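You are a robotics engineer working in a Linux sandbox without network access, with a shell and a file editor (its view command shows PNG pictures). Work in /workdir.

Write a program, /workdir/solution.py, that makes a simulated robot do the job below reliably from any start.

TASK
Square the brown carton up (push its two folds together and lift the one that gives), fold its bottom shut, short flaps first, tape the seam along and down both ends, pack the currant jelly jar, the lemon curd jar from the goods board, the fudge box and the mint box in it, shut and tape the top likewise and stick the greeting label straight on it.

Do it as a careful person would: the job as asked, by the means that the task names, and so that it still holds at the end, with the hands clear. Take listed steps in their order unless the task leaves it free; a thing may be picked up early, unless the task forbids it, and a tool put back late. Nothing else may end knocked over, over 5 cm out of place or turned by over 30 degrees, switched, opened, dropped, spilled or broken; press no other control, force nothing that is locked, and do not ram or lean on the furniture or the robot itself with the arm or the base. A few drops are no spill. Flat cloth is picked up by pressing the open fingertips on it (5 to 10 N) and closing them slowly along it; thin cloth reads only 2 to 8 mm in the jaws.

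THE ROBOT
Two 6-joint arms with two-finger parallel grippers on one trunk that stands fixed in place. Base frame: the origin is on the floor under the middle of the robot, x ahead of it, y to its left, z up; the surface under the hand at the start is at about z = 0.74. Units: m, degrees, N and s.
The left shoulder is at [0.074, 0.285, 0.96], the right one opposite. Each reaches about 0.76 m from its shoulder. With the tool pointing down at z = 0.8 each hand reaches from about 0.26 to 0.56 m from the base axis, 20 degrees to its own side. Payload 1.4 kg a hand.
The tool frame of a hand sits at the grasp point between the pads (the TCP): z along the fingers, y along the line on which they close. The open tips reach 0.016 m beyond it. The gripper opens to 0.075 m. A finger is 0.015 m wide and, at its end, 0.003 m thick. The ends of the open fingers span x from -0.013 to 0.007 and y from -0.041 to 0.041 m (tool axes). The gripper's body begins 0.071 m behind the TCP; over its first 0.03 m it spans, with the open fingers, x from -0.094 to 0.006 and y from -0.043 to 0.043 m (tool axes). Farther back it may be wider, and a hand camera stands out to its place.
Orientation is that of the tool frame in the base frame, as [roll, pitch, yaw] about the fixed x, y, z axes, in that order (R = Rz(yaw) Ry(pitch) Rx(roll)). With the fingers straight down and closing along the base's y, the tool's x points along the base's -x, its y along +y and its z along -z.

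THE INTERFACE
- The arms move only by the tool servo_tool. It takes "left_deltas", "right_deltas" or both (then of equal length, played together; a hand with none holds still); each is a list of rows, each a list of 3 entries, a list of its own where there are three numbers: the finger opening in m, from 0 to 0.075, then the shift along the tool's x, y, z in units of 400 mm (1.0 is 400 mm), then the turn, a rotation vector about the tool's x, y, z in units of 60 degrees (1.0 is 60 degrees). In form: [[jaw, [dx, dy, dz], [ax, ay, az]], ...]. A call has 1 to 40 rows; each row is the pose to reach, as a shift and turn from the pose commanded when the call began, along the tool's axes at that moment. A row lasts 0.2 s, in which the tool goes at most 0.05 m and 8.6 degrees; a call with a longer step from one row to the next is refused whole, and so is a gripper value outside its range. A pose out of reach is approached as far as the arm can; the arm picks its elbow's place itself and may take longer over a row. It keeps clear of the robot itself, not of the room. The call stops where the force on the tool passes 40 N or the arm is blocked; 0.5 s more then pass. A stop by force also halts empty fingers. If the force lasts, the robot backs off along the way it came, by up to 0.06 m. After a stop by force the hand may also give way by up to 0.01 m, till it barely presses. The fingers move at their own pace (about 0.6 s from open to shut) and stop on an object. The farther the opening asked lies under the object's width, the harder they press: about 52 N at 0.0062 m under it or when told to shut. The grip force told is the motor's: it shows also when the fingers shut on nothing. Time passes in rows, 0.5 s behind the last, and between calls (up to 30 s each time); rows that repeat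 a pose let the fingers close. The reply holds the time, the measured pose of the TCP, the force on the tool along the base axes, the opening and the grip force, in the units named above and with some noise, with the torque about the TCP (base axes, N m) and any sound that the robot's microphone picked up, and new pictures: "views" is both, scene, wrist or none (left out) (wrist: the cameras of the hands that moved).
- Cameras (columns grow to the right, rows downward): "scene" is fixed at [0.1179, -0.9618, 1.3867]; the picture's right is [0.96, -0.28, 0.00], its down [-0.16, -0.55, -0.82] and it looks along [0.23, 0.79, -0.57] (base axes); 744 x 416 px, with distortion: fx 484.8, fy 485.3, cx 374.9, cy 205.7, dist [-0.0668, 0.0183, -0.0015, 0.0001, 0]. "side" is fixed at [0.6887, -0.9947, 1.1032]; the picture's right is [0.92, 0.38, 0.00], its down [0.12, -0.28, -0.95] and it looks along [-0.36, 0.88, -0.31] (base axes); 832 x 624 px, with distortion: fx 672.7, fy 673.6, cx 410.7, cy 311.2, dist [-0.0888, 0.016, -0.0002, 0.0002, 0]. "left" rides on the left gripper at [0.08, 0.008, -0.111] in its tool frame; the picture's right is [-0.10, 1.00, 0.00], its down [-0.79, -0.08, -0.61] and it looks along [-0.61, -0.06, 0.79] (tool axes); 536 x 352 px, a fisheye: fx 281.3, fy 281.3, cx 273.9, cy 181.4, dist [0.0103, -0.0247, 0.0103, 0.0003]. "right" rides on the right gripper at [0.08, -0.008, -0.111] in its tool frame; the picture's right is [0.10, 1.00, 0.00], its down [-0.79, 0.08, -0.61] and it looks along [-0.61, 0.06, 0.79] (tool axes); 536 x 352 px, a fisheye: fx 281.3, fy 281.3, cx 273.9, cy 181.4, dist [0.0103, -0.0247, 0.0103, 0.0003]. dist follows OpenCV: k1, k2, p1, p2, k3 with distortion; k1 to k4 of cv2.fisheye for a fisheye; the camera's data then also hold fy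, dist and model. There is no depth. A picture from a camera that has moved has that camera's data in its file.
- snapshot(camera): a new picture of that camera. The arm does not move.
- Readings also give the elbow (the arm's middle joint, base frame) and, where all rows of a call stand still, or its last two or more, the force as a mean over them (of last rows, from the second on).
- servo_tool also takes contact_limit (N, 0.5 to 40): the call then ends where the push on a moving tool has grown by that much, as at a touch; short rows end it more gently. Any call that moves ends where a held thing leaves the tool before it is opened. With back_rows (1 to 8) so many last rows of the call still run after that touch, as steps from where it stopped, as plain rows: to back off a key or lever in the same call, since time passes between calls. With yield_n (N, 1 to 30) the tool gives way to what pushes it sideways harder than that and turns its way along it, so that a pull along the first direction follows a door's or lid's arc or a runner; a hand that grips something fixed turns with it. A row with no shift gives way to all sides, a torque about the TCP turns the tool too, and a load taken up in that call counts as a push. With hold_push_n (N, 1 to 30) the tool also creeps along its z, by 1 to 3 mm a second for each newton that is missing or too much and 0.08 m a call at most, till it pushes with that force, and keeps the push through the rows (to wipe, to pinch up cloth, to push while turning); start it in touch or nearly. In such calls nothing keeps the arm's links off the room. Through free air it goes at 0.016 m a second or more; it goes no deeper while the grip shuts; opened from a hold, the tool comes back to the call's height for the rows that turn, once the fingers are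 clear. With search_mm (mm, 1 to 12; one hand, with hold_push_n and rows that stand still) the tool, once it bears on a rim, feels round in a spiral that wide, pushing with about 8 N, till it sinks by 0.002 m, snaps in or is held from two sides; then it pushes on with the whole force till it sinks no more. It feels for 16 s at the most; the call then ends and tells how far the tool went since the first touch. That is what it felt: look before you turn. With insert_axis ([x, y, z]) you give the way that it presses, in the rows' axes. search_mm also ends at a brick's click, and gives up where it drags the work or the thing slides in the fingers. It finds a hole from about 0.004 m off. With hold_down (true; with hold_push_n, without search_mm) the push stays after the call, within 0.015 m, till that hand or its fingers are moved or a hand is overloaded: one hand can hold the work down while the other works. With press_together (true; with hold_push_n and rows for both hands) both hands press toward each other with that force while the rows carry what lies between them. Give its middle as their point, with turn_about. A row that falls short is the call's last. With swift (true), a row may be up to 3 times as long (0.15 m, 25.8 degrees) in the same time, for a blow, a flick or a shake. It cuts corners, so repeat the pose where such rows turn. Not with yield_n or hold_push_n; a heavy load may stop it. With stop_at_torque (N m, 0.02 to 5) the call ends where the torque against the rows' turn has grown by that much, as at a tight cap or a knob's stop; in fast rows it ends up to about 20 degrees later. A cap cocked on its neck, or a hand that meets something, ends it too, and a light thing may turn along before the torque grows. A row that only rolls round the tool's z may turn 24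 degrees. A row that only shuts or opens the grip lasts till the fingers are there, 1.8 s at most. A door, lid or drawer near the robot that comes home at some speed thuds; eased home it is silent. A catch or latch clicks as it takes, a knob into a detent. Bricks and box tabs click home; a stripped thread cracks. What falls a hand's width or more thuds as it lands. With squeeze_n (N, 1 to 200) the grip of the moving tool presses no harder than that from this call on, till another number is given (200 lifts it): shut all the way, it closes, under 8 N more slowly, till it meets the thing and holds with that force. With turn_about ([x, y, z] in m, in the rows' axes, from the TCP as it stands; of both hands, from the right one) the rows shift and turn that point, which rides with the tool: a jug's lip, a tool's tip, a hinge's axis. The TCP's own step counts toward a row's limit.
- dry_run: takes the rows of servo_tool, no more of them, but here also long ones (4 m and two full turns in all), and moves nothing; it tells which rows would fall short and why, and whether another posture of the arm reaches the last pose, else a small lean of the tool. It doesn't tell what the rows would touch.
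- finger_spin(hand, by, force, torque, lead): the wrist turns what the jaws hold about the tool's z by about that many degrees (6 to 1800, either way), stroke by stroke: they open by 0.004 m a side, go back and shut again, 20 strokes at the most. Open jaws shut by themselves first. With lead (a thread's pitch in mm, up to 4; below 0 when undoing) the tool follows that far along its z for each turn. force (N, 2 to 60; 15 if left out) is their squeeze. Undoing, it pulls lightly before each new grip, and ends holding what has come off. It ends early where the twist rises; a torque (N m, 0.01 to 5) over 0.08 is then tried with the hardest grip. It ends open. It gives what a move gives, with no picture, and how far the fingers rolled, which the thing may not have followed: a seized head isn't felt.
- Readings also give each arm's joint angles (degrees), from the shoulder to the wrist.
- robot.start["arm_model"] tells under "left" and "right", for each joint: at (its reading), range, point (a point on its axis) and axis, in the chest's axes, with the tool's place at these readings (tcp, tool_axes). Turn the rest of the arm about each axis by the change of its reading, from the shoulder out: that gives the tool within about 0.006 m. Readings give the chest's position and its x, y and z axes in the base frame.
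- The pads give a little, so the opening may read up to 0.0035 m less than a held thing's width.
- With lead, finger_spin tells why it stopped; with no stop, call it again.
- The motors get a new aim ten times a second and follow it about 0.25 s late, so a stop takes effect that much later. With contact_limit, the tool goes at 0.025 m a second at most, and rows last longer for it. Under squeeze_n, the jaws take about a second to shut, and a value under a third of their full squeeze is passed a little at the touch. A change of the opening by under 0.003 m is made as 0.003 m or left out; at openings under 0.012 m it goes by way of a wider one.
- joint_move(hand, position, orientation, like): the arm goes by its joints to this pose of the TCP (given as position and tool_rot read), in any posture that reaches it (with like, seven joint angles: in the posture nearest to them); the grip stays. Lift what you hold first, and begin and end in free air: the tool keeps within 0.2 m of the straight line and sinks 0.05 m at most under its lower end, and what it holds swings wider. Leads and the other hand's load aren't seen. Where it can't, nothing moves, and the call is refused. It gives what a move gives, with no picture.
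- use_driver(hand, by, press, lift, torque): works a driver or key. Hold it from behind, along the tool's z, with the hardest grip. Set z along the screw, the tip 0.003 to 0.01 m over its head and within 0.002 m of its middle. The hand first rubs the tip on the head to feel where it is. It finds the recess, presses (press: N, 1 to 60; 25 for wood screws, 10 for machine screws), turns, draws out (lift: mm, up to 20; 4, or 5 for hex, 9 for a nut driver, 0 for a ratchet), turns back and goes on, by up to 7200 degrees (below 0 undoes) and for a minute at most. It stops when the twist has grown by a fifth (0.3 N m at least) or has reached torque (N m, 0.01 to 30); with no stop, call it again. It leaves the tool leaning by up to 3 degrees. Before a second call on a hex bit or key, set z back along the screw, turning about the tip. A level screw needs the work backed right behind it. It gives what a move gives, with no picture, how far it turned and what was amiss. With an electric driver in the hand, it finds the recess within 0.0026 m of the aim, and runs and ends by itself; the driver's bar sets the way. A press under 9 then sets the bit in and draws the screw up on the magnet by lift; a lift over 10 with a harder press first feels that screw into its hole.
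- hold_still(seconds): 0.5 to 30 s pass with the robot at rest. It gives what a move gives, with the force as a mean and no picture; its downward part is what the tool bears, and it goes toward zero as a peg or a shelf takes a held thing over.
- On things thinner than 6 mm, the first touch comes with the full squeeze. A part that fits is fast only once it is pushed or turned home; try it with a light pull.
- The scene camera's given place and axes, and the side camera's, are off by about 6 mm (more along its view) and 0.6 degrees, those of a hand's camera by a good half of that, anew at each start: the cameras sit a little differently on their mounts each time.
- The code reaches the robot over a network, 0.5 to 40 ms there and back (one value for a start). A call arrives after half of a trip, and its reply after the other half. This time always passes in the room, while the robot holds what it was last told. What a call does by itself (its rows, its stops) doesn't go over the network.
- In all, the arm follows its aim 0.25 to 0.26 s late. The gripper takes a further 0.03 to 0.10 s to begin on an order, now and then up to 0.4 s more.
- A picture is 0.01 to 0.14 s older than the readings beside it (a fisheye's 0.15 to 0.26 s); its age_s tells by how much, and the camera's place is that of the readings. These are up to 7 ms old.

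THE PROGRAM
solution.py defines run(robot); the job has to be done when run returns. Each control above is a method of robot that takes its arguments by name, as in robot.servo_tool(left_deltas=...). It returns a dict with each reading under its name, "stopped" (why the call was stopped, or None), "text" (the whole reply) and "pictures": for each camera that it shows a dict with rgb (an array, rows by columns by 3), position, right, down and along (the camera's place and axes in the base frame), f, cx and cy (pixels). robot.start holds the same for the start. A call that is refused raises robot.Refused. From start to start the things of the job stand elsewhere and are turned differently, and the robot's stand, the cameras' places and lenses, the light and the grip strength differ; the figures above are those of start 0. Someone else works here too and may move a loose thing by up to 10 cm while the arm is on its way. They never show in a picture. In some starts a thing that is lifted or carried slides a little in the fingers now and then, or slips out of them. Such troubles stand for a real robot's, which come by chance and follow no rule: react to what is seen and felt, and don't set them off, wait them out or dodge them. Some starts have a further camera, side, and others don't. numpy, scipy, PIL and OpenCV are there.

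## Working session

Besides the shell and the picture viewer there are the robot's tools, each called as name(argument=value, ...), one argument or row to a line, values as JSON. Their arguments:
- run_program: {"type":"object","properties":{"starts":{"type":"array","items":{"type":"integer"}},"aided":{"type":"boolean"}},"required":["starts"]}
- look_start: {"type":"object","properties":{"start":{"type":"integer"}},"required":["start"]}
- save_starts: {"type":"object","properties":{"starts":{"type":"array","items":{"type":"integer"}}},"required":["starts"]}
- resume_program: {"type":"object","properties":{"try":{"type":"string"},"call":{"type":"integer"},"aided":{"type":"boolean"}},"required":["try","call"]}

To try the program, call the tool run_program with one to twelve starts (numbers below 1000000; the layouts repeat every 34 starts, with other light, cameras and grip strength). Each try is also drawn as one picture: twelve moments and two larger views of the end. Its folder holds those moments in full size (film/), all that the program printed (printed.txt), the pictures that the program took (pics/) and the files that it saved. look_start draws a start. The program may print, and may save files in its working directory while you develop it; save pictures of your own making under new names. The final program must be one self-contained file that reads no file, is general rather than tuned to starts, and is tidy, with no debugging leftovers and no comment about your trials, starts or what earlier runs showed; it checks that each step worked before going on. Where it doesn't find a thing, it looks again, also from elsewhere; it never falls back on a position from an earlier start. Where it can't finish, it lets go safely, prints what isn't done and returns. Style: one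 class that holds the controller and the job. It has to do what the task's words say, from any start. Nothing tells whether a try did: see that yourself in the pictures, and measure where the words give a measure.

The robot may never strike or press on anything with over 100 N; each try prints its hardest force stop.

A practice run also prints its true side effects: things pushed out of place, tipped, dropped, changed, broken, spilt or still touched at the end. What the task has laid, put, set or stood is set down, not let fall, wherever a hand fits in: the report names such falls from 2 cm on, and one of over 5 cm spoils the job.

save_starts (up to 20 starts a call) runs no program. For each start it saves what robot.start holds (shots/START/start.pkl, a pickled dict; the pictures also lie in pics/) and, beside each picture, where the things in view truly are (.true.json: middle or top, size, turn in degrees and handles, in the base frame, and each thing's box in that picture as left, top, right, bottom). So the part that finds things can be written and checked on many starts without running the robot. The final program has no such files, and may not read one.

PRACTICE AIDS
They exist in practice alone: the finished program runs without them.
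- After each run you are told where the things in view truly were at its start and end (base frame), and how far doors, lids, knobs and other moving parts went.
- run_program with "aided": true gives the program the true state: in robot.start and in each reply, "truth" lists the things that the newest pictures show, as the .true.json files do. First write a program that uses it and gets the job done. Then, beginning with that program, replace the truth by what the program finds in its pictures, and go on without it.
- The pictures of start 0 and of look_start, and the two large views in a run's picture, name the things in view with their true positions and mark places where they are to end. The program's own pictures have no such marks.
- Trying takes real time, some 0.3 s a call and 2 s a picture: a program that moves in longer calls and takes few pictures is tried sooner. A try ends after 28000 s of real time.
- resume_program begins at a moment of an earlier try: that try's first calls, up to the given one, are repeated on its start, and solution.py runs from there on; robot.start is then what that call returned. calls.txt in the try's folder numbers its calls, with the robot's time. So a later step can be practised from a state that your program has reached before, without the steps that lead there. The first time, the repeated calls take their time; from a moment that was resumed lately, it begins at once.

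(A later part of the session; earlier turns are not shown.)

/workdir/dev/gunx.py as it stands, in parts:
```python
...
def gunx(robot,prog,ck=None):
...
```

run_program(
  starts=[92,90,91,85],
  aided=true,
)

```text
start 92: the program ran to its end; ended at 641 s after 270 calls; force stops 0; side effects: visit gun is still touched; picture: runs/096_start92/film.png
truly, at the start (base frame, m): brown carton middle [0.36, -0.164, 0.742], turned -88.0 degrees; currant jelly jar middle [0.364, 0.096, 0.784], turned 129.0 degrees; brown carton inside top [0.315, -0.165, 0.818], turned -88.0 degrees; lemon curd jar middle [0.307, 0.166, 0.784], turned 129.0 degrees; fudge box middle [0.438, 0.156, 0.769], turned 129.0 degrees; mint box middle [0.381, 0.226, 0.769], turned 129.0 degrees; greeting label middle [0.565, 0.111, 0.815], turned -76.0 degrees; brown carton left bottom flap middle [0.274, -0.136, 0.748], turned to 0.0 degrees (shut 90.0, open 0.0); brown carton left wall middle [0.359, -0.134, 0.748], turned to 2.0 degrees (shut 90.0, open 0.0); goods board middle [0.372, 0.16, 0.744], turned 129.0 degrees; brown carton front bottom flap middle [0.271, -0.166, 0.742], turned to 0.0 degrees (shut 90.0, open 0.0); brown carton left top flap middle [0.444, -0.131, 0.748], turned to 0.0 degrees (shut 90.0, open 0.0); brown carton front top flap middle [0.448, -0.161, 0.742], turned to 0.0 degrees (shut 90.0, open 0.0); brown carton back wall middle [0.364, -0.314, 0.751], turned to 178.0 degrees (shut 90.0, open 0.0); brown carton back bottom flap middle [0.275, -0.316, 0.751], turned to 0.0 degrees (shut 90.0, open 0.0); brown carton right bottom flap middle [0.28, -0.346, 0.744], turned to -0.0 degrees (shut 90.0, open 0.0)
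truly, at the end (base frame, m): brown carton middle [0.488, -0.086, 0.866], turned 138.0 degrees; currant jelly jar middle [0.364, 0.096, 0.784], turned 129.0 degrees; brown carton inside top [0.436, -0.143, 0.911], turned 138.0 degrees; lemon curd jar middle [0.307, 0.166, 0.784], turned 129.0 degrees; fudge box middle [0.438, 0.156, 0.769], turned 129.0 degrees; mint box middle [0.381, 0.226, 0.769], turned 129.0 degrees; greeting label middle [0.565, 0.111, 0.815], turned -76.0 degrees; red tape gun middle [0.527, -0.221, 1.174], turned -37.0 degrees; brown carton right bottom flap middle [0.386, -0.097, 0.913], turned to 90.0 degrees (shut 90.0, open 0.0); brown carton right wall middle [0.357, -0.071, 0.866], turned to 89.9 degrees (shut 90.0, open 0.0); brown carton back bottom flap middle [0.41, -0.172, 0.917], turned to 90.3 degrees (shut 90.0, open 0.0); brown carton front bottom flap middle [0.462, -0.114, 0.917], turned to 90.3 degrees (shut 90.0, open 0.0); brown carton back wall middle [0.384, -0.2, 0.866], turned to 90.1 degrees (shut 90.0, open 0.0); brown carton left bottom flap middle [0.487, -0.189, 0.913], turned to 90.0 degrees (shut 90.0, open 0.0); brown carton right top flap middle [0.357, -0.071, 0.781], turned to -0.1 degrees (shut 90.0, open 0.0); brown carton left wall middle [0.515, -0.215, 0.866], turned to 89.9 degrees (shut 90.0, open 0.0)
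truly, parts that move: brown carton left bottom flap turns from 90 (shut) to 0 (open) degrees: 0 at the start, -5.1 to 130 on the way, 90 at the end; brown carton left wall turns from 90 (shut) to 0 (open) degrees: 2 at the start, 2 to 135 on the way, 89.9 at the end; brown carton front bottom flap turns from 90 (shut) to 0 (open) degrees: 0 at the start, -0.6 to 90.3 on the way, 90.3 at the end; brown carton left top flap turns from 90 (shut) to 0 (open) degrees: 0 at the start, 0 to 0 on the way, 0 at the end; brown carton front top flap turns from 90 (shut) to 0 (open) degrees: 0 at the start, 0 to 1.2 on the way, 0.6 at the end; brown carton back wall turns from 90 (shut) to 0 (open) degrees: 178 at the start, 45 to 178 on the way, 90.1 at the end; brown carton back bottom flap turns from 90 (shut) to 0 (open) degrees: 0 at the start, -1.1 to 90.3 on the way, 90.3 at the end; brown carton right bottom flap turns from 90 (shut) to 0 (open) degrees: -0 at the start, -0 to 131.3 on the way, 90 at the end
10 -1 -0] [-0 -0 -0] shear 88/88 fit 0.46 
[52] 116s drag(2) [392 -228 746] -111 err [-9 -1 -0] [-0 0 0] shear 88/88 fit 0.47 
[81] 178s pin_and_swing(2) [428 -155 818] -113 err [-8 1 -0] [-0 0 -1] shear -1/-2 fit 0.59 
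[97] 226s carry(2) [434 -145 867] 138 err [-9 -1 1] [0 -0 -1] shear 1/0 fit 0.63 
[116] 278s fold(2) [435 -146 867] 139 err [-10 0 1] [-0 -0 -1] shear 1/1 fit 0.75 bl78/78
[155] 377s fold(2) [434 -145 867] 138 err [-11 1 1] [-0 0 -0] shear 1/2 fit 0.69 bl84/89 br84/84 bf45/44
[174] 428s fold(2) [434 -146 867] 139 err [-10 0 1] [0 -0 -0] shear 1/1 fit 0.52 bl84/87 br84/87 bf45/40 bb46/45
[196] 473s tack:2093 l[370 -89 1001] e[1 -0 1] o3/0 r0 w75.0 
[197] 475s tack:2095 l[370 -90 944] e[1 -1 4] o50/9 r1 w75.0 F[1 -2 10] q[0 2 2 4 -0 0] 
[198] 478s tack:2097 l[370 -92 926] e[1 -3 5] o67/12 r1 w26.0 F[1 -1 9] q[0 3 3 6 -1 -0] 
[201] 487s tack:2102 r[491 -180 1130] e[1 0 4] o35/7 r1 w21.7 STOP None
[201] 487s TROUBLE taping its bottom RuntimeError('the right arm was stopped on its way') ['<lambda>:2462', 'tape:2159', 'tack:2102', 'hover:2041', 'go:663']
[217] 521s recover(2) [429 -144 867] 138 err [-9 0 1] [0 -0 0] shear 1/0 fit 0.71 bl90/87 br90/87 bf53/52 bb52/52
[226] 543s tack:2093 l[365 -87 998] e[-0 -1 -2] o3/0 r0 w75.0 
[228] 547s tack:2095 l[363 -85 940] e[-2 1 0] o45/8 r0 w75.0 F[-0 1 7] q[-0 2 2 4 -0 0] 
[229] 549s tack:2097 l[365 -87 924] e[-1 -1 2] o64/11 r0 w26.0 F[-0 1 9] q[0 3 2 6 -1 -0] 
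[232] 558s tack:2102 r[485 -179 1133] e[1 0 3] o36/8 r1 w21.7 STOP None
[232] 558s TROUBLE taping its bottom RuntimeError('the right arm was stopped on its way') ['<lambda>:2462', 'tape:2159', 'tack:2102', 'hover:2041', 'go:663']
[248] 592s recover(2) [428 -143 867] 138 err [-8 -0 1] [0 -0 0] shear 1/0 fit 0.73 bl90/87 br90/87 bf54/53 bb54/53
[256] 611s tack:2093 l[362 -88 1000] e[-1 -2 0] o3/0 r0 w75.0 
[258] 616s tack:2095 l[360 -85 939] e[-3 1 -0] o44/8 r0 w75.0 F[2 -2 6] q[-0 2 2 4 -0 0] 
[259] 618s tack:2097 l[363 -88 924] e[-0 -2 2] o64/12 r1 w26.4 F[-0 1 10] q[0 3 2 6 -0 0] 
[260] 625s tack:2102 r[490 -179 1145] e[1 1 0] o42/9 r0 w21.7 
[262] 626s tack:2102 r[492 -198 955] e[2 1 1] o42/9 r0 w21.7 
[268] 639s tack:2104 r[505 -210 1024] e[3 1 1] o39/8 r1 w21.7 snap 
[269] 640s tack:2105 l[363 -86 926] e[-1 -1 -6] o9/0 r0 w26.4 
[270] 641s tack:2106 l[362 -87 976] e[-2 -1 -4] o9/1 r0 w26.4 
[270] 641s FAILED taping its bottom Cap() ['attempt:2517', '<lambda>:2462', 'tape:2160', 'lay_tape:2117', 'hover:2041', 'go:662', 'sweep:651', 'play:80']

start 90: the program ran to its end; ended at 144 s after 72 calls; force stops 0; side effects: none; picture: runs/096_start90/film.png
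truly, at the start (base frame, m): brown carton middle [0.506, -0.133, 0.742], turned -83.0 degrees; currant jelly jar middle [0.474, 0.15, 0.784], turned 162.0 degrees; brown carton inside top [0.462, -0.139, 0.818], turned -83.0 degrees; lemon curd jar middle [0.389, 0.179, 0.784], turned 162.0 degrees; fudge box middle [0.504, 0.24, 0.769], turned 162.0 degrees; mint box middle [0.419, 0.269, 0.769], turned 162.0 degrees; greeting label middle [0.635, 0.167, 0.815], turned -111.0 degrees; goods board middle [0.446, 0.209, 0.744], turned 162.0 degrees; brown carton left bottom flap middle [0.418, -0.114, 0.748], turned to 0.0 degrees (shut 90.0, open 0.0); brown carton front bottom flap middle [0.418, -0.144, 0.742], turned to 0.0 degrees (shut 90.0, open 0.0); brown carton left wall middle [0.502, -0.103, 0.748], turned to 2.0 degrees (shut 90.0, open 0.0); brown carton back bottom flap middle [0.438, -0.293, 0.751], turned to 0.0 degrees (shut 90.0, open 0.0); label feeder middle [0.659, 0.158, 0.777], turned -111.0 degrees; brown carton left top flap middle [0.587, -0.092, 0.748], turned to 0.0 degrees (shut 90.0, open 0.0); brown carton right bottom flap middle [0.445, -0.322, 0.744], turned to -0.0 degrees (shut 90.0, open 0.0); brown carton front top flap middle [0.594, -0.121, 0.742], turned to 0.0 degrees (shut 90.0, open 0.0)
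truly, at the end (base frame, m): brown carton middle [0.506, -0.133, 0.742], turned -83.0 degrees; currant jelly jar middle [0.474, 0.15, 0.784], turned 162.0 degrees; brown carton inside top [0.462, -0.139, 0.818], turned -83.0 degrees; lemon curd jar middle [0.389, 0.179, 0.784], turned 162.0 degrees; fudge box middle [0.504, 0.24, 0.769], turned 162.0 degrees; mint box middle [0.419, 0.269, 0.769], turned 162.0 degrees; greeting label middle [0.635, 0.167, 0.815], turned -111.0 degrees; red tape gun middle [0.362, -0.528, 0.769], turned 174.0 degrees; brown carton right bottom flap middle [0.445, -0.322, 0.744], turned to -0.0 degrees (shut 90.0, open 0.0); brown carton back bottom flap middle [0.438, -0.293, 0.751], turned to 0.0 degrees (shut 90.0, open 0.0); brown carton right wall middle [0.53, -0.312, 0.744], turned to 2.0 degrees (shut 90.0, open 0.0); brown carton back wall middle [0.526, -0.282, 0.751], turned to 178.0 degrees (shut 90.0, open 0.0); goods board middle [0.446, 0.209, 0.744], turned 162.0 degrees; brown carton front bottom flap middle [0.418, -0.144, 0.742], turned to 0.0 degrees (shut 90.0, open 0.0); brown carton right top flap middle [0.614, -0.3, 0.744], turned to -0.0 degrees (shut 90.0, open 0.0); brown carton back top flap middle [0.614, -0.27, 0.751], turned to 0.0 degrees (shut 90.0, open 0.0)
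truly, parts that move: brown carton left bottom flap turns from 90 (shut) to 0 (open) degrees: 0 at the start, 0 to 0 on the way, 0 at the end; brown carton front bottom flap turns from 90 (shut) to 0 (open) degrees: 0 at the start, 0 to 0 on the way, 0 at the end; brown carton left wall turns from 90 (shut) to 0 (open) degrees: 2 at the start, 2 to 2 on the way, 2 at the end; brown carton back bottom flap turns from 90 (shut) to 0 (open) degrees: 0 at the start, 0 to 0 on the way, 0 at the end; brown carton left top flap turns from 90 (shut) to 0 (open) degrees: 0 at the start, 0 to 0 on the way, 0 at the end; brown carton right bottom flap turns from 90 (shut) to 0 (open) degrees: -0 at the start, -0 to -0 on the way, -0 at the end; brown carton front top flap turns from 90 (shut) to 0 (open) degrees: 0 at the start, 0 to 0 on the way, 0 at the end; brown carton right wall turns from 90 (shut) to 0 (open) degrees: 2 at the start, 2 to 2 on the way, 2 at the end
[29] 37s flat [514 -207 746] -82 err [-2 0 -0] [-0 -0 1] shear 88/88 fit 0.00 
[33] 75s confirm A 1 fit 0.77 moved[1 0]
[34] 77s grasp:1618 r[455 -499 758] e[1 -1 1] o3/1 r0 w49.8 
[35] 78s grasp:1620 r[458 -501 759] e[3 -2 3] o3/0 r1 w21.8 
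[37] 82s put_down:1972 r[261 -555 796] e[-1 -0 -1] o17/4 r0 w21.8 
[38] 83s put_down:1973 r[261 -556 788] e[-1 -2 1] o13/4 r0 w21.8 
[39] 85s put_down:1975 r[262 -556 760] e[-0 -2 1] o12/4 r1 w21.8 
[40] 86s put_down:1977 r[263 -556 759] e[1 -1 3] o10/2 r1 w21.8 F[-0 1 4] q[0 1 0 -0 1 0] 
[42] 88s --- [72, 78]
[42] 88s plan A w9 at[480 -537 808] h-169 tilt72 g[-5 0 -100]+
[44] 95s confirm A 1 fit 0.91 moved[-4 -1]
[45] 97s grasp:1618 r[242 -565 754] e[0 1 0] o5/1 r0 w49.8 
[46] 98s grasp:1620 r[242 -565 754] e[0 1 0] o5/1 r0 w21.8 
[48] 107s put_down:1972 r[573 -496 821] e[1 2 2] o21/5 r1 w21.8 
[49] 108s put_down:1973 r[573 -495 822] e[1 3 3] o21/5 r1 w21.8 
[50] 109s put_down:1975 r[574 -495 794] e[2 2 3] o20/5 r1 w21.8 
[51] 110s put_down:1977 r[571 -495 780] e[-1 3 -9] o3/1 r2 w21.8 F[-3 -0 1] q[-0 0 -1 -1 1 -0] 
[56] 119s confirm A 1 fit 0.92 moved[18 -30]
[56] 119s views 1
[56] 119s found A [498 -566] -156 true A err [-4 -3] 1 [0.53, -0.544, 0.769] 0 [[0.61, -0.491, 0.769]]
[56] 119s --- [50, 60, 70]
[56] 119s plan A w10 at[320 -497 808] h163 tilt70 g[-50 0 -87]+
[60] 126s confirm A 1 fit 0.97 moved[2 -0]
[61] 128s grasp:1618 r[585 -501 758] e[-0 1 2] o6/0 r0 w50.4 
[62] 129s grasp:1620 r[586 -501 758] e[1 0 2] o5/0 r0 w21.8 
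[64] 134s put_down:1972 r[425 -505 817] e[-2 -0 -2] o18/3 r1 w21.8 
[65] 135s put_down:1973 r[425 -505 817] e[-2 -0 -2] o17/3 r1 w21.8 
[66] 136s put_down:1975 r[428 -504 793] e[1 0 1] o11/4 r0 w21.8 
[67] 138s put_down:1977 r[428 -503 783] e[1 2 -7] o2/1 r2 w21.8 F[-1 1 1] q[0 0 -0 -1 1 -0] 
[72] 144s confirm A 1 fit 0.99 moved[3 -37]
[72] 144s views 1
[72] 144s found A [323 -534] 175 true A err [-5 -2] 1 [0.362, -0.528, 0.769] 0 [[0.457, -0.52, 0.769]]
[72] 144s --- right

start 91: the program ran to its end; ended at 272 s after 119 calls; force stops 0; side effects: none; picture: runs/096_start91/film.png
truly, at the start (base frame, m): brown carton middle [0.502, -0.148, 0.742], turned -68.0 degrees; currant jelly jar middle [0.465, 0.045, 0.784], turned 105.0 degrees; brown carton inside top [0.46, -0.164, 0.818], turned -68.0 degrees; lemon curd jar middle [0.441, 0.132, 0.784], turned 105.0 degrees; fudge box middle [0.556, 0.07, 0.769], turned 105.0 degrees; mint box middle [0.533, 0.157, 0.769], turned 105.0 degrees; greeting label middle [0.695, 0.085, 0.815], turned -79.0 degrees; brown carton left bottom flap middle [0.411, -0.151, 0.748], turned to 0.0 degrees (shut 90.0, open 0.0); brown carton front bottom flap middle [0.419, -0.18, 0.742], turned to 0.0 degrees (shut 90.0, open 0.0); brown carton left wall middle [0.491, -0.12, 0.748], turned to 2.0 degrees (shut 90.0, open 0.0); brown carton back bottom flap middle [0.474, -0.32, 0.751], turned to 0.0 degrees (shut 90.0, open 0.0); brown carton right bottom flap middle [0.489, -0.346, 0.744], turned to -0.0 degrees (shut 90.0, open 0.0); brown carton left top flap middle [0.57, -0.089, 0.748], turned to 0.0 degrees (shut 90.0, open 0.0); brown carton back wall middle [0.557, -0.287, 0.751], turned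 to 178.0 degrees (shut 90.0, open 0.0); brown carton front top flap middle [0.584, -0.115, 0.742], turned to 0.0 degrees (shut 90.0, open 0.0); brown carton right wall middle [0.568, -0.315, 0.744], turned to 2.0 degrees (shut 90.0, open 0.0)
truly, at the end (base frame, m): brown carton middle [0.502, -0.147, 0.742], turned -69.0 degrees; currant jelly jar middle [0.465, 0.045, 0.784], turned 105.0 degrees; brown carton inside top [0.46, -0.163, 0.818], turned -69.0 degrees; lemon curd jar middle [0.441, 0.132, 0.784], turned 105.0 degrees; fudge box middle [0.556, 0.07, 0.769], turned 105.0 degrees; mint box middle [0.533, 0.157, 0.769], turned 105.0 degrees; greeting label middle [0.695, 0.085, 0.815], turned -79.0 degrees; red tape gun middle [0.336, -0.555, 0.769], turned 28.0 degrees; brown carton right bottom flap middle [0.487, -0.345, 0.744], turned to -0.0 degrees (shut 90.0, open 0.0); brown carton back bottom flap middle [0.473, -0.319, 0.751], turned to 0.0 degrees (shut 90.0, open 0.0); brown carton right wall middle [0.567, -0.315, 0.744], turned to 2.0 degrees (shut 90.0, open 0.0); brown carton back wall middle [0.556, -0.287, 0.751], turned to 178.0 degrees (shut 90.0, open 0.0); brown carton front bottom flap middle [0.419, -0.179, 0.742], turned to 0.0 degrees (shut 90.0, open 0.0); goods board middle [0.498, 0.101, 0.744], turned 105.0 degrees
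truly, parts that move: brown carton left bottom flap turns from 90 (shut) to 0 (open) degrees: 0 at the start, 0 to 0 on the way, 0 at the end; brown carton front bottom flap turns from 90 (shut) to 0 (open) degrees: 0 at the start, 0 to 0 on the way, 0 at the end; brown carton left wall turns from 90 (shut) to 0 (open) degrees: 2 at the start, 2 to 2 on the way, 2 at the end; brown carton back bottom flap turns from 90 (shut) to 0 (open) degrees: 0 at the start, 0 to 0 on the way, 0 at the end; brown carton right bottom flap turns from 90 (shut) to 0 (open) degrees: -0 at the start, -0 to -0 on the way, -0 at the end; brown carton left top flap turns from 90 (shut) to 0 (open) degrees: 0 at the start, 0 to 0 on the way, 0 at the end; brown carton back wall turns from 90 (shut) to 0 (open) degrees: 178 at the start, 178 to 178 on the way, 178 at the end; brown carton front top flap turns from 90 (shut) to 0 (open) degrees: 0 at the start, 0 to 0 on the way, 0 at the end
] 82s put_down:1977 r[310 -586 758] e[2 -2 1] o10/1 r1 w22.0 F[-1 2 4] q[-0 1 1 -0 1 0] 
[41] 85s --- [-72, -78]
[41] 85s plan A w11 at[526 -527 792] h54 tilt-78 g[57 0 -82]+
[43] 91s confirm A 1 fit 1.22 moved[-4 -2]
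[44] 93s grasp:1618 r[295 -594 757] e[-1 -1 1] o7/1 r0 w49.7 
[45] 95s grasp:1620 r[296 -594 757] e[-0 -1 0] o6/1 r1 w22.0 
[47] 99s put_down:1972 r[464 -590 850] e[-1 2 0] o17/3 r1 w22.0 
[48] 100s put_down:1973 r[465 -590 850] e[-0 2 1] o17/3 r1 w22.0 
[49] 102s put_down:1975 r[466 -591 825] e[1 1 3] o18/3 r1 w22.0 
[50] 103s put_down:1977 r[465 -591 819] e[0 1 -1] o5/1 r0 w22.0 F[-3 2 3] q[0 1 -0 0 0 -0] 
[55] 111s confirm A 1 fit 0.19 NO
[57] 118s confirm A 2 fit 0.09 NO
[59] 127s confirm A 3 fit 0.11 NO
[61] 138s confirm A 4 fit 0.09 NO
[63] 153s confirm A 5 fit 0.09 NO
[63] 153s views 5
[63] 153s found D [471 -531] 56 true D err [-1 6] 0 [0.453, -0.564, 0.789] 90 [[0.4, -0.641, 0.772]]
[63] 153s --- right
[63] 153s plan D w8 at[366 -527 761] h163 tilt60 g[-5 0 -100]+
[65] 170s confirm D 1 fit 0.77 moved[0 -2]
[66] 172s grasp:1618 r[415 -617 770] e[0 -1 3] o9/1 r0 w50.0 
[68] 176s grasp:1620 r[413 -615 770] e[-1 0 3] o3/0 r0 w33.8 
[70] 182s put_down:1972 r[470 -532 828] e[1 1 3] o17/7 r1 w33.8 
[71] 183s put_down:1973 r[470 -532 807] e[1 1 3] o18/7 r1 w33.8 
[72] 184s put_down:1975 r[469 -531 779] e[-0 2 2] o18/6 r1 w33.8 
[73] 186s put_down:1977 r[470 -533 775] e[1 -0 0] o10/1 r1 w33.8 F[-3 0 3] q[0 1 0 -0 -1 1] 
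[78] 191s confirm A 1 fit 1.04 moved[1 10]
[78] 191s views 1
[78] 191s found A [385 -459] 153 true A err [-6 1] 3 [0.423, -0.471, 0.769] 0 [[0.512, -0.503, 0.769]]
[78] 191s --- ('drop', 0, 30)
[82] 197s confirm A 1 fit 1.04 moved[2 0]
[83] 199s grasp:1618 r[472 -480 752] e[-2 -1 -2] o5/1 r0 w49.7 
[84] 200s grasp:1620 r[471 -479 751] e[-2 0 -3] o4/0 r0 w22.0 
[100] 228s recover(2) [528 -215 746] -69 err [-1 2 -0] [-0 0 0] shear 88/88 fit 0.58 
[105] 241s views 2
[105] 241s found A [486 -541] 109 true A err [-6 5] 1 [0.509, -0.576, 0.769] 0 [[0.555, -0.659, 0.769]]
[109] 257s confirm A 1 fit 1.01 moved[0 -0]
[110] 259s grasp:1618 r[544 -620 761] e[2 -1 6] o7/1 r1 w50.0 
[112] 262s grasp:1620 r[544 -623 766] e[1 -4 11] o11/1 r1 w22.0 
[114] 266s put_down:1972 r[298 -593 782] e[1 -2 -3] o15/3 r0 w22.0 
[115] 267s put_down:1973 r[298 -594 783] e[1 -2 -2] o15/3 r0 w22.0 
[116] 269s put_down:1975 r[297 -593 758] e[-0 -2 2] o7/2 r1 w22.0 
[117] 270s put_down:1977 r[296 -593 756] e[-1 -2 1] o9/1 r1 w22.0 F[-0 1 4] q[-0 1 0 -0 -0 0]

start 85: the program ran to its end; ended at 588 s after 169 calls; force stops 0; side effects: none; picture: runs/096_start85/film.png
truly, at the start (base frame, m): brown carton middle [0.399, -0.242, 0.742], turned -120.0 degrees; currant jelly jar middle [0.366, -0.009, 0.784], turned 118.0 degrees; brown carton inside top [0.36, -0.22, 0.818], turned -120.0 degrees; lemon curd jar middle [0.323, 0.07, 0.784], turned 118.0 degrees; fudge box middle [0.449, 0.036, 0.769], turned 118.0 degrees; mint box middle [0.407, 0.115, 0.769], turned 118.0 degrees; greeting label middle [0.587, 0.047, 0.815], turned -89.0 degrees; brown carton left bottom flap middle [0.34, -0.174, 0.748], turned to 0.0 degrees (shut 90.0, open 0.0); brown carton front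 bottom flap middle [0.322, -0.199, 0.742], turned to 0.0 degrees (shut 90.0, open 0.0); brown carton back bottom flap middle [0.248, -0.329, 0.751], turned to 0.0 degrees (shut 90.0, open 0.0); brown carton left wall middle [0.414, -0.216, 0.748], turned to 2.0 degrees (shut 90.0, open 0.0); brown carton back wall middle [0.325, -0.373, 0.751], turned to 178.0 degrees (shut 90.0, open 0.0); brown carton right bottom flap middle [0.236, -0.357, 0.744], turned to -0.0 degrees (shut 90.0, open 0.0); brown carton right wall middle [0.31, -0.399, 0.744], turned to 2.0 degrees (shut 90.0, open 0.0); brown carton left top flap middle [0.488, -0.258, 0.748], turned to 0.0 degrees (shut 90.0, open 0.0); brown carton front top flap middle [0.476, -0.286, 0.742], turned to 0.0 degrees (shut 90.0, open 0.0)
truly, at the end (base frame, m): brown carton middle [0.394, -0.24, 0.742], turned -117.0 degrees; currant jelly jar middle [0.366, -0.009, 0.784], turned 118.0 degrees; brown carton inside top [0.354, -0.22, 0.818], turned -117.0 degrees; lemon curd jar middle [0.323, 0.07, 0.784], turned 118.0 degrees; fudge box middle [0.449, 0.036, 0.769], turned 118.0 degrees; mint box middle [0.407, 0.115, 0.769], turned 118.0 degrees; greeting label middle [0.587, 0.047, 0.815], turned -89.0 degrees; red tape gun middle [0.228, -0.633, 0.769], turned -51.0 degrees; brown carton right top flap middle [0.387, -0.439, 0.744], turned to -0.0 degrees (shut 90.0, open 0.0); brown carton right wall middle [0.311, -0.4, 0.744], turned to 2.0 degrees (shut 90.0, open 0.0); brown carton back top flap middle [0.404, -0.414, 0.751], turned to 0.5 degrees (shut 90.0, open 0.0); brown carton back wall middle [0.325, -0.374, 0.751], turned to 178.0 degrees (shut 90.0, open 0.0); brown carton right bottom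 flap middle [0.236, -0.361, 0.744], turned to 0.1 degrees (shut 90.0, open 0.0); brown carton back bottom flap middle [0.246, -0.333, 0.751], turned to 0.0 degrees (shut 90.0, open 0.0); brown carton front top flap middle [0.473, -0.281, 0.742], turned to 0.3 degrees (shut 90.0, open 0.0); brown carton left top flap middle [0.483, -0.253, 0.748], turned to 0.0 degrees (shut 90.0, open 0.0)
truly, parts that move: brown carton left bottom flap turns from 90 (shut) to 0 (open) degrees: 0 at the start, 0 to 0.1 on the way, 0.1 at the end; brown carton front bottom flap turns from 90 (shut) to 0 (open) degrees: 0 at the start, 0 to 0.1 on the way, 0.1 at the end; brown carton back bottom flap turns from 90 (shut) to 0 (open) degrees: 0 at the start, 0 to 0 on the way, 0 at the end; brown carton left wall turns from 90 (shut) to 0 (open) degrees: 2 at the start, 2 to 2 on the way, 2 at the end; brown carton back wall turns from 90 (shut) to 0 (open) degrees: 178 at the start, 178 to 178 on the way, 178 at the end; brown carton right bottom flap turns from 90 (shut) to 0 (open) degrees: -0 at the start, -0 to 0.1 on the way, 0.1 at the end; brown carton right wall turns from 90 (shut) to 0 (open) degrees: 2 at the start, 2 to 2 on the way, 2 at the end; brown carton left top flap turns from 90 (shut) to 0 (open) degrees: 0 at the start, 0 to 0 on the way, 0 at the end
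3 r[250 -652 790] e[-1 -4 4] o14/4 r1 w21.7 
[41] 89s put_down:1975 r[253 -650 763] e[2 -2 4] o10/3 r1 w21.7 
[42] 90s put_down:1977 r[251 -649 758] e[0 -1 2] o10/1 r1 w21.7 F[0 -1 3] q[0 1 0 -0 1 0] 
[44] 93s --- ('drop', 0, 15)
[46] 99s confirm A 1 fit 0.99 moved[-8 0]
[48] 101s grasp:1618 r[236 -650 755] e[-2 0 1] o6/1 r0 w49.8 
[49] 103s grasp:1620 r[237 -650 754] e[-1 -0 -1] o5/1 r0 w21.7 
[65] 132s recover(2) [368 -300 746] -119 err [6 6 -0] [-0 -0 0] shear 88/88 fit 0.41 
[80] 213s LOCATE FAILED the tape gun is not found again
[80] 213s views 7
[80] 213s found A [436 -479] -71 true D err [31 -139] -140 [0.394, -0.371, 0.801] 90 [[0.361, -0.458, 0.783]]
[80] 213s USING TRUTH
[80] 213s plan D w7 at[320 -646 761] h-53 tilt60 g[17 0 -98]-
[82] 232s confirm D 1 fit 0.66 moved[4 3]
[83] 234s grasp:1618 r[390 -440 782] e[11 -11 14] o25/4 r4 w51.0 
[101] 310s LOCATE FAILED the tape gun is not found again
[101] 310s views 7
[101] 310s found D [409 -337] 72 true D err [5 0] -1 [0.394, -0.369, 0.801] 90 [[0.366, -0.458, 0.783]]
[101] 310s plan D w7 at[320 -646 761] h-53 tilt60 g[17 0 -98]-
[103] 330s confirm D 1 fit 0.42 NO
[118] 400s LOCATE FAILED the tape gun is not found again
[118] 400s views 7
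[118] 400s found D [409 -337] 72 true D err [5 0] -1 [0.394, -0.369, 0.801] 90 [[0.366, -0.458, 0.783]]
[118] 400s plan D w7 at[320 -646 761] h-53 tilt60 g[17 0 -98]-
[120] 420s confirm D 1 fit 0.37 NO
[135] 487s LOCATE FAILED the tape gun is not found again
[135] 487s views 7
[135] 487s found D [409 -337] 72 true D err [5 0] -1 [0.394, -0.369, 0.801] 90 [[0.366, -0.458, 0.783]]
[138] 506s grasp:1618 r[385 -434 774] e[6 -6 6] o15/3 r2 w49.8 
[140] 510s grasp:1620 r[377 -429 769] e[-1 -0 1] o2/0 r0 w0.0 
[153] 551s views 5
[153] 551s found D [487 -95] 67 true D err [6 9] 1 [0.468, -0.135, 0.792] 90 [[0.43, -0.221, 0.78]]
[153] 551s plan D w8 at[320 -606 761] h-30 tilt60 g[74 0 -67]-
[155] 564s confirm D 1 fit 0.63 moved[-2 -4]
[156] 566s grasp:1618 r[450 -180 773] e[-0 -0 0] o5/1 r0 w50.0 
[157] 568s grasp:1620 r[450 -181 772] e[0 -1 -0] o5/1 r0 w33.8 
[159] 574s put_down:1972 r[226 -587 826] e[-3 -0 -2] o22/6 r1 w33.8 
[160] 575s put_down:1973 r[227 -586 807] e[-2 1 -0] o20/6 r1 w33.8 
[161] 577s put_down:1975 r[228 -590 779] e[-2 -3 -0] o20/6 r1 w33.8 
[162] 578s put_down:1977 r[227 -589 778] e[-2 -2 1] o7/1 r0 w33.8 F[-2 -2 2] q[0 1 0 -2 0 0] 
[169] 588s views 2
[169] 588s found A [263 -652] -50 true A err [9 2] 1 [0.228, -0.633, 0.769] 0 [[0.155, -0.571, 0.769]]
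```

```bash
cd /workdir
grep -n -A1 -B1 "^   \[" runs/096_start92/log.txt | cut -c1-420 | sed -n '1,200p' | grep -v "heard" | tail -40
```

```text
157-[198] 478s tack:2097 l[370 -92 926] e[1 -3 5] o67/12 r1 w26.0 F[1 -1 9] q[0 3 3 6 -1 -0] 
158:   [199] stopped in row 31 (right hand): the arm was blocked; the commanded pose is now the measured one [] [0.6, -0.2, 1.1] [-1.0, -0.6, -1.2]
159-[201] 487s tack:2102 r[491 -180 1130] e[1 0 4] o35/7 r1 w21.7 STOP None
--
185-[229] 549s tack:2097 l[365 -87 924] e[-1 -1 2] o64/11 r0 w26.0 F[-0 1 9] q[0 3 2 6 -1 -0] 
186:   [230] stopped in row 30 (right hand): the arm was blocked; the commanded pose is now the measured one [] [-0.3, -0.4, 1.3] [0.0, -0.9, -1.5]
187-[232] 558s tack:2102 r[485 -179 1133] e[1 0 3] o36/8 r1 w21.7 STOP None
--
217-[263] 628s tape_along:2066 r[490 -199 932] e[-0 0 -1] o44/9 r0 w21.7 
219-[264] 629s tape_along:2066 l[363 -88 924] e[-0 -2 2] o64/12 r1 w26.4 F[-1 0 9] q[-0 3 2 7 -1 0] r[489 -198 931] e[-1 2 -1] o8/2 r0 w21.7 F[1 -1 0] q[0 -1 -0 -0 0 -1] rip 
221-[265] 631s tape_along:2068 l[365 -88 924] e[1 -3 2] o61/11 r1 w26.4 F[-0 0 8] q[0 3 2 6 -0 0] r[490 -197 932] e[-0 3 -0] o25/6 r1 w21.7 F[1 -1 2] q[0 0 1 4 -0 1] rip 
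223-[266] 635s tape_along:2071 r[430 -147 933] e[0 -1 0] o28/6 r0 w21.7 F[3 -1 4] q[0 0 1 4 -0 1] rip rip 
224-[267] 637s tape_along:2072 l[364 -89 924] e[1 -4 2] o65/12 r1 w26.4 F[-0 1 8] q[0 3 2 7 -0 0] r[428 -146 931] e[-2 -0 -1] o44/9 r1 w21.7 
226-[268] 639s tack:2104 r[505 -210 1024] e[3 1 1] o39/8 r1 w21.7 snap 
```

```bash
cd /workdir && sed -n 1,/def\ arm_balls/p src/10_kin.py; ls runs/096_start91 runs/096_start85 | tr '\n' ' '
```

```text
    # ------------------------------------------------------------------ kinematics

    def chain(self, hand, q):
        """Tool pose, joint places and joint axes for joint angles of any leading shape."""
        q = np.asarray(q, float)
        side, d = SIDE[hand], np.degrees(q)
        turn = spin(2, side * d[..., 0])
        out, across = turn[..., 0], turn[..., 1]

        def link(length, angle):
            return length * (np.sin(angle)[..., None] * out + np.cos(angle)[..., None] * UP)

        shoulder = self.base[hand] + SHOULDER_OUT * out + SHOULDER_Z * UP
        elbow = shoulder + link(UPPER_ARM, q[..., 1])
        wrist = elbow + link(FOREARM, q[..., 1] + q[..., 2] - CROOK)
        centre = wrist + link(WRIST, q[..., 1:4].sum(-1))
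        pitched = turn @ spin(1, d[..., 1:4].sum(-1) - 180)
        axes = pitched @ spin(0, side * (90 - d[..., 4])) @ DOWN @ spin(2, side * d[..., 5])
        places = np.stack([shoulder - SHOULDER_OUT * out, shoulder, elbow, wrist, centre, centre], -2)
        turns = np.stack([side * turn[..., 2], *[across] * 3, -side * pitched[..., 0], side * axes[..., 2]], -2)
        stand = self.stand[hand]
        return stand @ pose(centre + axes @ WRIST_TO_TCP, axes), place(stand, places), turns @ stand[:3, :3].T

    def forward(self, hand, q):
        return self.chain(hand, q)[0]

    def solve(self, hand, tool):
        """Joint angles for tool poses, and how far (degrees) they stay inside their ranges."""
        tool = inverse(self.stand[hand]) @ tool
        side, axes = SIDE[hand], tool[..., :3, :3]
        centre = tool[..., :3, 3] - axes @ WRIST_TO_TCP - self.base[hand]
        azimuth = np.arctan2(centre[..., 1], centre[..., 0])
        local = np.swapaxes(spin(2, np.degrees(azimuth)), -1, -2) @ axes
        q5 = np.arccos(np.clip(side * local[..., 1, 2], -1, 1))
        pitch = np.arctan2(local[..., 0, 2], local[..., 2, 2]) % (2 * np.pi)
        r = np.hypot(centre[..., 0], centre[..., 1]) - SHOULDER_OUT - WRIST * np.sin(pitch)
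        z = centre[..., 2] - SHOULDER_Z - WRIST * np.cos(pitch)
        cosine = (r * r + z * z - UPPER_ARM ** 2 - FOREARM ** 2) / (2 * UPPER_ARM * FOREARM)
        bend = np.arccos(np.clip(cosine, -1, 1))
        q2 = np.arctan2(r, z) - np.arctan2(FOREARM * np.sin(bend), UPPER_ARM + FOREARM * np.cos(bend))
        rest = spin(1, np.degrees(pitch) - 180) @ spin(0, side * (90 - np.degrees(q5))) @ DOWN
        roll = np.swapaxes(rest, -1, -2) @ local
        q6 = side * np.arctan2(roll[..., 1, 0], roll[..., 0, 0])
        q = np.stack([side * azimuth, q2, bend + CROOK, pitch - q2 - bend - CROOK, q5, q6], -1)
        read = q - self.offset[hand]
        margin = np.degrees(np.minimum(read - WORKING_RANGE[:, 0], WORKING_RANGE[:, 1] - read).min(-1))
        return q, margin - 200 * np.maximum(cosine - 1, 0)

    def jacobian(self, hand, q):
        tool, places, turns = self.chain(hand, q)
        return np.vstack([np.cross(turns, tool[:3, 3] - places).T, turns.T])

    def read_pose(self, hand):
        turn = Rotation.from_euler("xyz", self.reply[hand + "_tool_rot"], degrees=True)
        return pose(self.reply[hand + "_position"], turn.as_matrix())

    def joints(self, hand):
        """True joint angles now."""
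        read = self.solve(hand, self.stand[hand] @ self.read_pose(hand))[0]
        return read + self.offset[hand] + self.give(hand, read)

    def give(self, hand, q):
        """What the joints yield beyond their motors, to weight and to play."""
        tool, places, turns = self.chain(hand, q)
        weights = [(1.2, (places[1] + places[2]) / 2, 1), (1.0, (places[2] + places[3]) / 2, 2),
                   (0.6, places[4], 3), (0.8, place(tool, [-0.03, 0, -0.1]), 5)]
        torque = sum(-9.81 * mass * np.cross(turns, centre - places)[:, 2] * (np.arange(6) <= last)
                     for mass, centre, last in weights)
        return JOINT_FLEX * (torque - self.burden(hand, q)) - JOINT_PLAY * self.sense[hand]

    def forces(self, hand):
        """The forces that make a hand's push and bear its load, each with its point of the tool."""
        forces = [(self.push[hand], self.bearing[hand])]
        if self.load[hand] is not None:
            forces.append((9.81 * self.load[hand].mass * UP, self.load[hand].centre))
        return forces

    def burden(self, hand, q):
        """The joint torques that these forces take."""
        tool, places, turns = self.chain(hand, q)
        return sum(np.cross(turns, place(tool, point) - places) @ force for force, point in self.forces(hand))

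    def tool(self, hand):
        """True tool pose now."""
        return self.forward(hand, self.joints(hand))

    def aimed(self, hand):
        """The tool pose last asked for."""
        return self.forward(hand, self.goal[hand])

    def width(self, hand):
        return self.reply[hand + "_width"]

    # ------------------------------------------------------------------ clearance

    @staticmethod
    def hand_balls(jaw):
        """Balls (x, y, z, radius in tool axes) that cover the gripper; the fingertips come first."""
        finger = [(0, 0.0015, 0.012, 0.003), (-0.004, 0.0015, 0.004, 0.004), (0.002, 0.002, -0.008, 0.004),
                  (-0.018, 0.002, -0.008, 0.004), (0, 0.003, -0.022, 0.006), (-0.015, 0.003, -0.022, 0.006),
                  (-0.031, 0.003, -0.022, 0.006)]
        finger += [(x, 0.009, -0.04, 0.009) for x in (-0.003, -0.025, -0.047)]
        finger += [(x, 0.019, -0.058, 0.01) for x in np.linspace(-0.004, -0.084, 5)]
        balls = [(x, s * (jaw / 2 + y), z, r) for x, y, z, r in finger for s in (-1, 1)]
        balls += [(x, y, -0.07, 0.012) for x in np.linspace(-0.006, -0.082, 4) for y in (-0.032, 0, 0.032)]
        balls += [(-0.085, 0, -0.097, 0.015)] + [(-0.044, 0, z, 0.031) for z in (-0.1, -0.13, -0.16)]
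        balls += [(x, 0, -0.128, 0.009) for x in (0, 0.02, 0.04, 0.06)] + [(0.087, 0, -0.12, 0.02)]
        return np.array(balls)

    def arm_balls(self, hand, q, jaw=None, skip=0):
runs/096_start85: calls.txt conf103.pkl conf120.pkl conf155.pkl conf33.pkl conf46.pkl conf82.pkl film film.png gun101.pkl gun118.pkl gun135.pkl gun153.pkl gun169.pkl gun80.pkl log.txt look65.pkl parked.pkl pics printed.txt room.pkl s0.pkl solution.py  runs/096_start91: calls.txt conf109.pkl conf32.pkl conf43.pkl conf55.pkl conf57.pkl conf59.pkl conf61.pkl conf63.pkl conf65.pkl conf78.pkl conf82.pkl film film.png gun105.pkl gun63.pkl gun78.pkl log.txt look100.pkl parked.pkl pics printed.txt room.pkl s0.pkl solution.py 
```

```bash
cd /workdir; grep -H -B1 -A1 "blocked" runs/08[4-9]_*/log.txt runs/09*_*/log.txt | cut -c6-215 | sed 's/the commanded pose is now the measured one//;s/log.txt//' | tail -70; echo; grep -h -o "w2[12]\.[0-9]" runs/096_start92/log.txt | wc -l; for f in runs/09[1236]_start*/log.txt; do echo -n "$f "; grep -E "(tack|lay_tape|tape_wall|tape_along|put_down):" $f | grep -o " r\[[^]]*\] e\[[^]]*\] o[0-9]*/[0-9]* r[0-9]* w2[12]" | grep -o " o[0-9]*" | tr -d ' o' | sort -n | tail -8 | tr '\n' ' '; echo; done
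```

```text
087_start71/:   [629] stopped in row 8 (left hand): the arm was blocked (hand on something outside);  [] [0.3, 0.1, 1.4] [0.7, -0.9, -2.0]
087_start71/-[631] 1490s tack:2002 l[410 -166 881] e[3 -6 9] o11/2 r2 w26.5 STOP None

087_start71/-[668] 1574s tack:2000 l[399 -145 869] e[-0 -0 3] o58/10 r1 w74.8 F[-2 3 7] q[0 3 1 6 0 0] 
087_start71/:   [669] stopped in row 8 (left hand): the arm was blocked (hand on something outside);  [] [-0.1, 0.3, 1.7] [1.0, 0.0, -2.6]
087_start71/-[671] 1578s tack:2002 l[412 -164 879] e[4 -5 7] o9/2 r2 w26.5 STOP None

087_start71/-[707] 1656s tack:2000 l[398 -145 868] e[0 -1 2] o58/10 r0 w75.1 F[-2 2 6] q[0 3 2 5 -0 0] 
087_start71/:   [708] stopped in row 8 (left hand): the arm was blocked (hand on something outside);  [] [-0.2, -0.2, 1.1] [-0.2, 1.4, -2.1]
087_start71/-[710] 1660s tack:2002 l[409 -164 879] e[3 -5 7] o9/2 r2 w26.5 STOP None

087_start71/-[746] 1739s tack:2000 l[397 -146 869] e[-1 -1 3] o58/10 r0 w75.1 F[1 1 7] q[-0 3 2 5 0 0] 
087_start71/:   [747] stopped in row 8 (left hand): the arm was blocked (hand on something outside);  [] [-0.8, -0.4, 0.6] [-0.1, -0.4, -3.1]
087_start71/-[749] 1743s tack:2002 l[410 -166 880] e[3 -5 8] o10/2 r2 w26.5 STOP None

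087_start71/-[784] 1819s tack:2000 l[397 -143 867] e[-0 1 2] o57/9 r0 w75.1 F[-2 3 6] q[0 3 1 5 0 0] 
087_start71/:   [785] stopped in row 8 (left hand): the arm was blocked (hand on something outside);  [] [0.2, -0.9, 1.4] [-0.4, 0.3, -3.0]
087_start71/-[787] 1823s tack:2002 l[410 -164 880] e[4 -6 9] o11/2 r2 w26.7 STOP None

087_start71/-[837] 1931s tack:2000 l[401 -146 868] e[1 -0 2] o60/10 r0 w75.1 F[1 -1 7] q[0 3 2 5 -0 0] 
087_start71/:   [838] stopped in row 8 (left hand): the arm was blocked (hand on something outside);  [] [0.0, 0.6, 0.3] [0.4, 0.9, -3.4]
087_start71/-[840] 1936s tack:2002 l[414 -166 879] e[3 -5 8] o9/2 r2 w25.7 STOP None

089_start3/-[3] 9s run:14 l[399 -146 753] e[-1 -1 3] o10/1 r0 w0.0 
089_start3/:   [20] stopped in row 3 (left hand): the arm was blocked (hand on something outside);  [] [0.1, -0.8, -0.1] [-0.7, -0.5, -0.2]
089_start3/-[23] 32s run:26 l[399 -145 786] e[-1 -0 -4] o10/1 r0 w0.0 

089_start3/-[25] 34s run:14 l[399 -143 749] e[-1 2 -1] o5/0 r0 w0.0 
089_start3/:   [36] stopped in row 3 (left hand): the arm was blocked (hand on something outside);  [] [1.3, 0.1, 0.0] [0.7, 0.1, -0.8]
089_start3/-[39] 50s run:26 l[399 -145 787] e[-1 0 -3] o9/1 r0 w0.0 

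089_start37/-[3] 8s run:14 l[399 -145 752] e[-1 -0 2] o8/1 r0 w0.0 
089_start37/:   [13] stopped in row 3 (left hand): the arm was blocked (hand on something outside);  [] [-0.2, -0.8, -0.7] [-1.0, -0.5, -0.2]
089_start37/-[16] 23s run:26 l[399 -143 784] e[-1 2 -6] o11/1 r1 w0.0 

089_start37/-[18] 27s run:14 l[401 -145 752] e[1 -0 2] o3/1 r0 w0.0 
089_start37/:   [39] stopped in row 3 (left hand): the arm was blocked;  [] [0.2, -0.6, 0.3] [-0.9, 0.0, 0.2]
089_start37/-[42] 53s run:26 l[398 -141 782] e[-2 4 -8] o11/1 r1 w0.0 

091_start71/-[220] 534s tape_wall:2000 l[407 -161 925] e[1 -2 5] o82/14 r1 w0.0 F[-1 3 9] q[-0 4 2 7 -1 2] r[507 -267 872] e[-3 3 -0] o29/7 r1 w21.9 F[7 -4 -3] q[1 -1 -0 0 -5 4] 
091_start71/:   [221] stopped in row 5 (left hand): the arm was blocked (hand on something outside);  [] [-0.2, 0.6, 0.7] [1.1, -0.3, -1.6]
091_start71/-[223] 537s tape_wall:2000 l[406 -162 923] e[-0 0 -1] o1/0 r0 w0.0 r[487 -267 853] e[0 -1 0] o34/8 r0 w21.9 STOP None

091_start79/-[387] 834s pinch:2124 l[418 -107 773] e[5 2 0] o65/12 r1 w0.0 F[-1 6 -1] q[1 -2 -1 -8 -1 -1] r[528 -296 773] e[-2 -2 -0] o38/10 r1 w0.0 F[2 -4 0] q[2 1 0 7 -4 1] 
091_start79/:   [388] stopped in row 6 (left hand): the arm was blocked (hand on something outside);  [] [-0.1, 0.7, -0.2] [-0.4, -0.4, -0.5]
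091_start79/-[390] 838s pinch:2124 l[378 -126 771] e[1 -1 1] o2/0 r0 w0.0 r[515 -306 772] e[0 -0 -0] o1/0 r0 w0.0 STOP None

091_start80/-[384] 900s pinch:2124 l[390 -119 852] e[2 4 -5] o69/13 r1 w0.0 F[-3 9 -3] q[1 -2 -2 -8 -2 -1] r[467 -326 854] e[-2 1 -3] o38/8 r1 w0.0 F[3 -7 -2] q[2 -1 1 6 -5 1] 
091_start80/:   [385] stopped in row 1 (left hand): the arm was blocked (hand on something outside);  [] [0.0, 0.4, 0.2] [-0.2, -0.3, -0.2]
091_start80/-[387] 902s pinch:2124 l[387 -118 850] e[1 0 -0] o1/0 r0 w0.0 r[462 -331 855] e[-0 -0 0] o0/0 r0 w0.0 STOP None

093_start87/-[182] 415s tack:2028 l[379 -149 947] e[1 0 8] o59/10 r1 w74.9 F[0 0 7] q[0 3 2 5 -1 0] 
093_start87/:   [183] stopped in row 8 (left hand): the arm was blocked (hand on something outside);  [] [-0.6, -0.4, 1.3] [-0.3, -0.6, -2.3]
093_start87/-[185] 419s tack:2030 l[391 -170 957] e[2 -5 7] o8/2 r2 w25.9 STOP None

093_start87/-[213] 475s tack:2028 l[387 -142 943] e[0 0 4] o57/10 r1 w74.9 F[0 0 7] q[0 3 2 5 -0 0] 
093_start87/:   [214] stopped in row 8 (left hand): the arm was blocked (hand on something outside);  [] [0.6, 0.5, 1.5] [-0.2, -0.6, -1.8]
093_start87/-[216] 479s tack:2030 l[398 -160 957] e[2 -3 6] o7/1 r1 w26.2 STOP None

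093_start87/-[603] 1348s tack:2028 l[402 -142 874] e[1 0 8] o63/10 r1 w74.9 F[-1 1 8] q[0 4 2 5 -0 0] 
093_start87/:   [604] stopped in row 8 (left hand): the arm was blocked (hand on something outside);  [] [0.3, 0.1, 0.7] [-0.1, 0.3, -3.1]
093_start87/-[606] 1352s tack:2030 l[417 -162 887] e[3 -3 6] o7/1 r1 w26.2 STOP None

096_start92/-[198] 478s tack:2097 l[370 -92 926] e[1 -3 5] o67/12 r1 w26.0 F[1 -1 9] q[0 3 3 6 -1 -0] 
096_start92/:   [199] stopped in row 31 (right hand): the arm was blocked;  [] [0.6, -0.2, 1.1] [-1.0, -0.6, -1.2]
096_start92/-[201] 487s tack:2102 r[491 -180 1130] e[1 0 4] o35/7 r1 w21.7 STOP None

096_start92/-[229] 549s tack:2097 l[365 -87 924] e[-1 -1 2] o64/11 r0 w26.0 F[-0 1 9] q[0 3 2 6 -1 -0] 
096_start92/:   [230] stopped in row 30 (right hand): the arm was blocked;  [] [-0.3, -0.4, 1.3] [0.0, -0.9, -1.5]
096_start92/-[232] 558s tack:2102 r[485 -179 1133] e[1 0 3] o36/8 r1 w21.7 STOP None

34
runs/091_start71/log.txt 42 43 43 44 45 45 46 46 
runs/091_start75/log.txt 44 44 45 46 46 46 46 47 
runs/091_start79/log.txt 42 42 43 44 45 45 46 46 
runs/091_start80/log.txt 43 45 45 45 46 46 48 50 
runs/092_start81/log.txt 46 46 46 47 48 48 48 48 
runs/092_start82/log.txt 45 46 46 48 48 48 48 49 
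runs/092_start83/log.txt 40 40 40 41 41 42 43 44 
runs/092_start84/log.txt 46 46 46 46 46 47 48 49 
runs/093_start85/log.txt 44 45 46 46 47 47 49 49 
runs/093_start87/log.txt 44 44 44 45 45 45 45 46 
runs/093_start88/log.txt 37 38 38 38 38 38 40 40 
runs/093_start89/log.txt 40 41 41 41 42 42 45 45 
runs/096_start85/log.txt 10 10 14 19 
runs/096_start90/log.txt 12 13 17 17 18 20 21 21 
runs/096_start91/log.txt 11 14 15 15 17 17 18 19 
runs/096_start92/log.txt 28 35 36 39 42 42 44 44 
```

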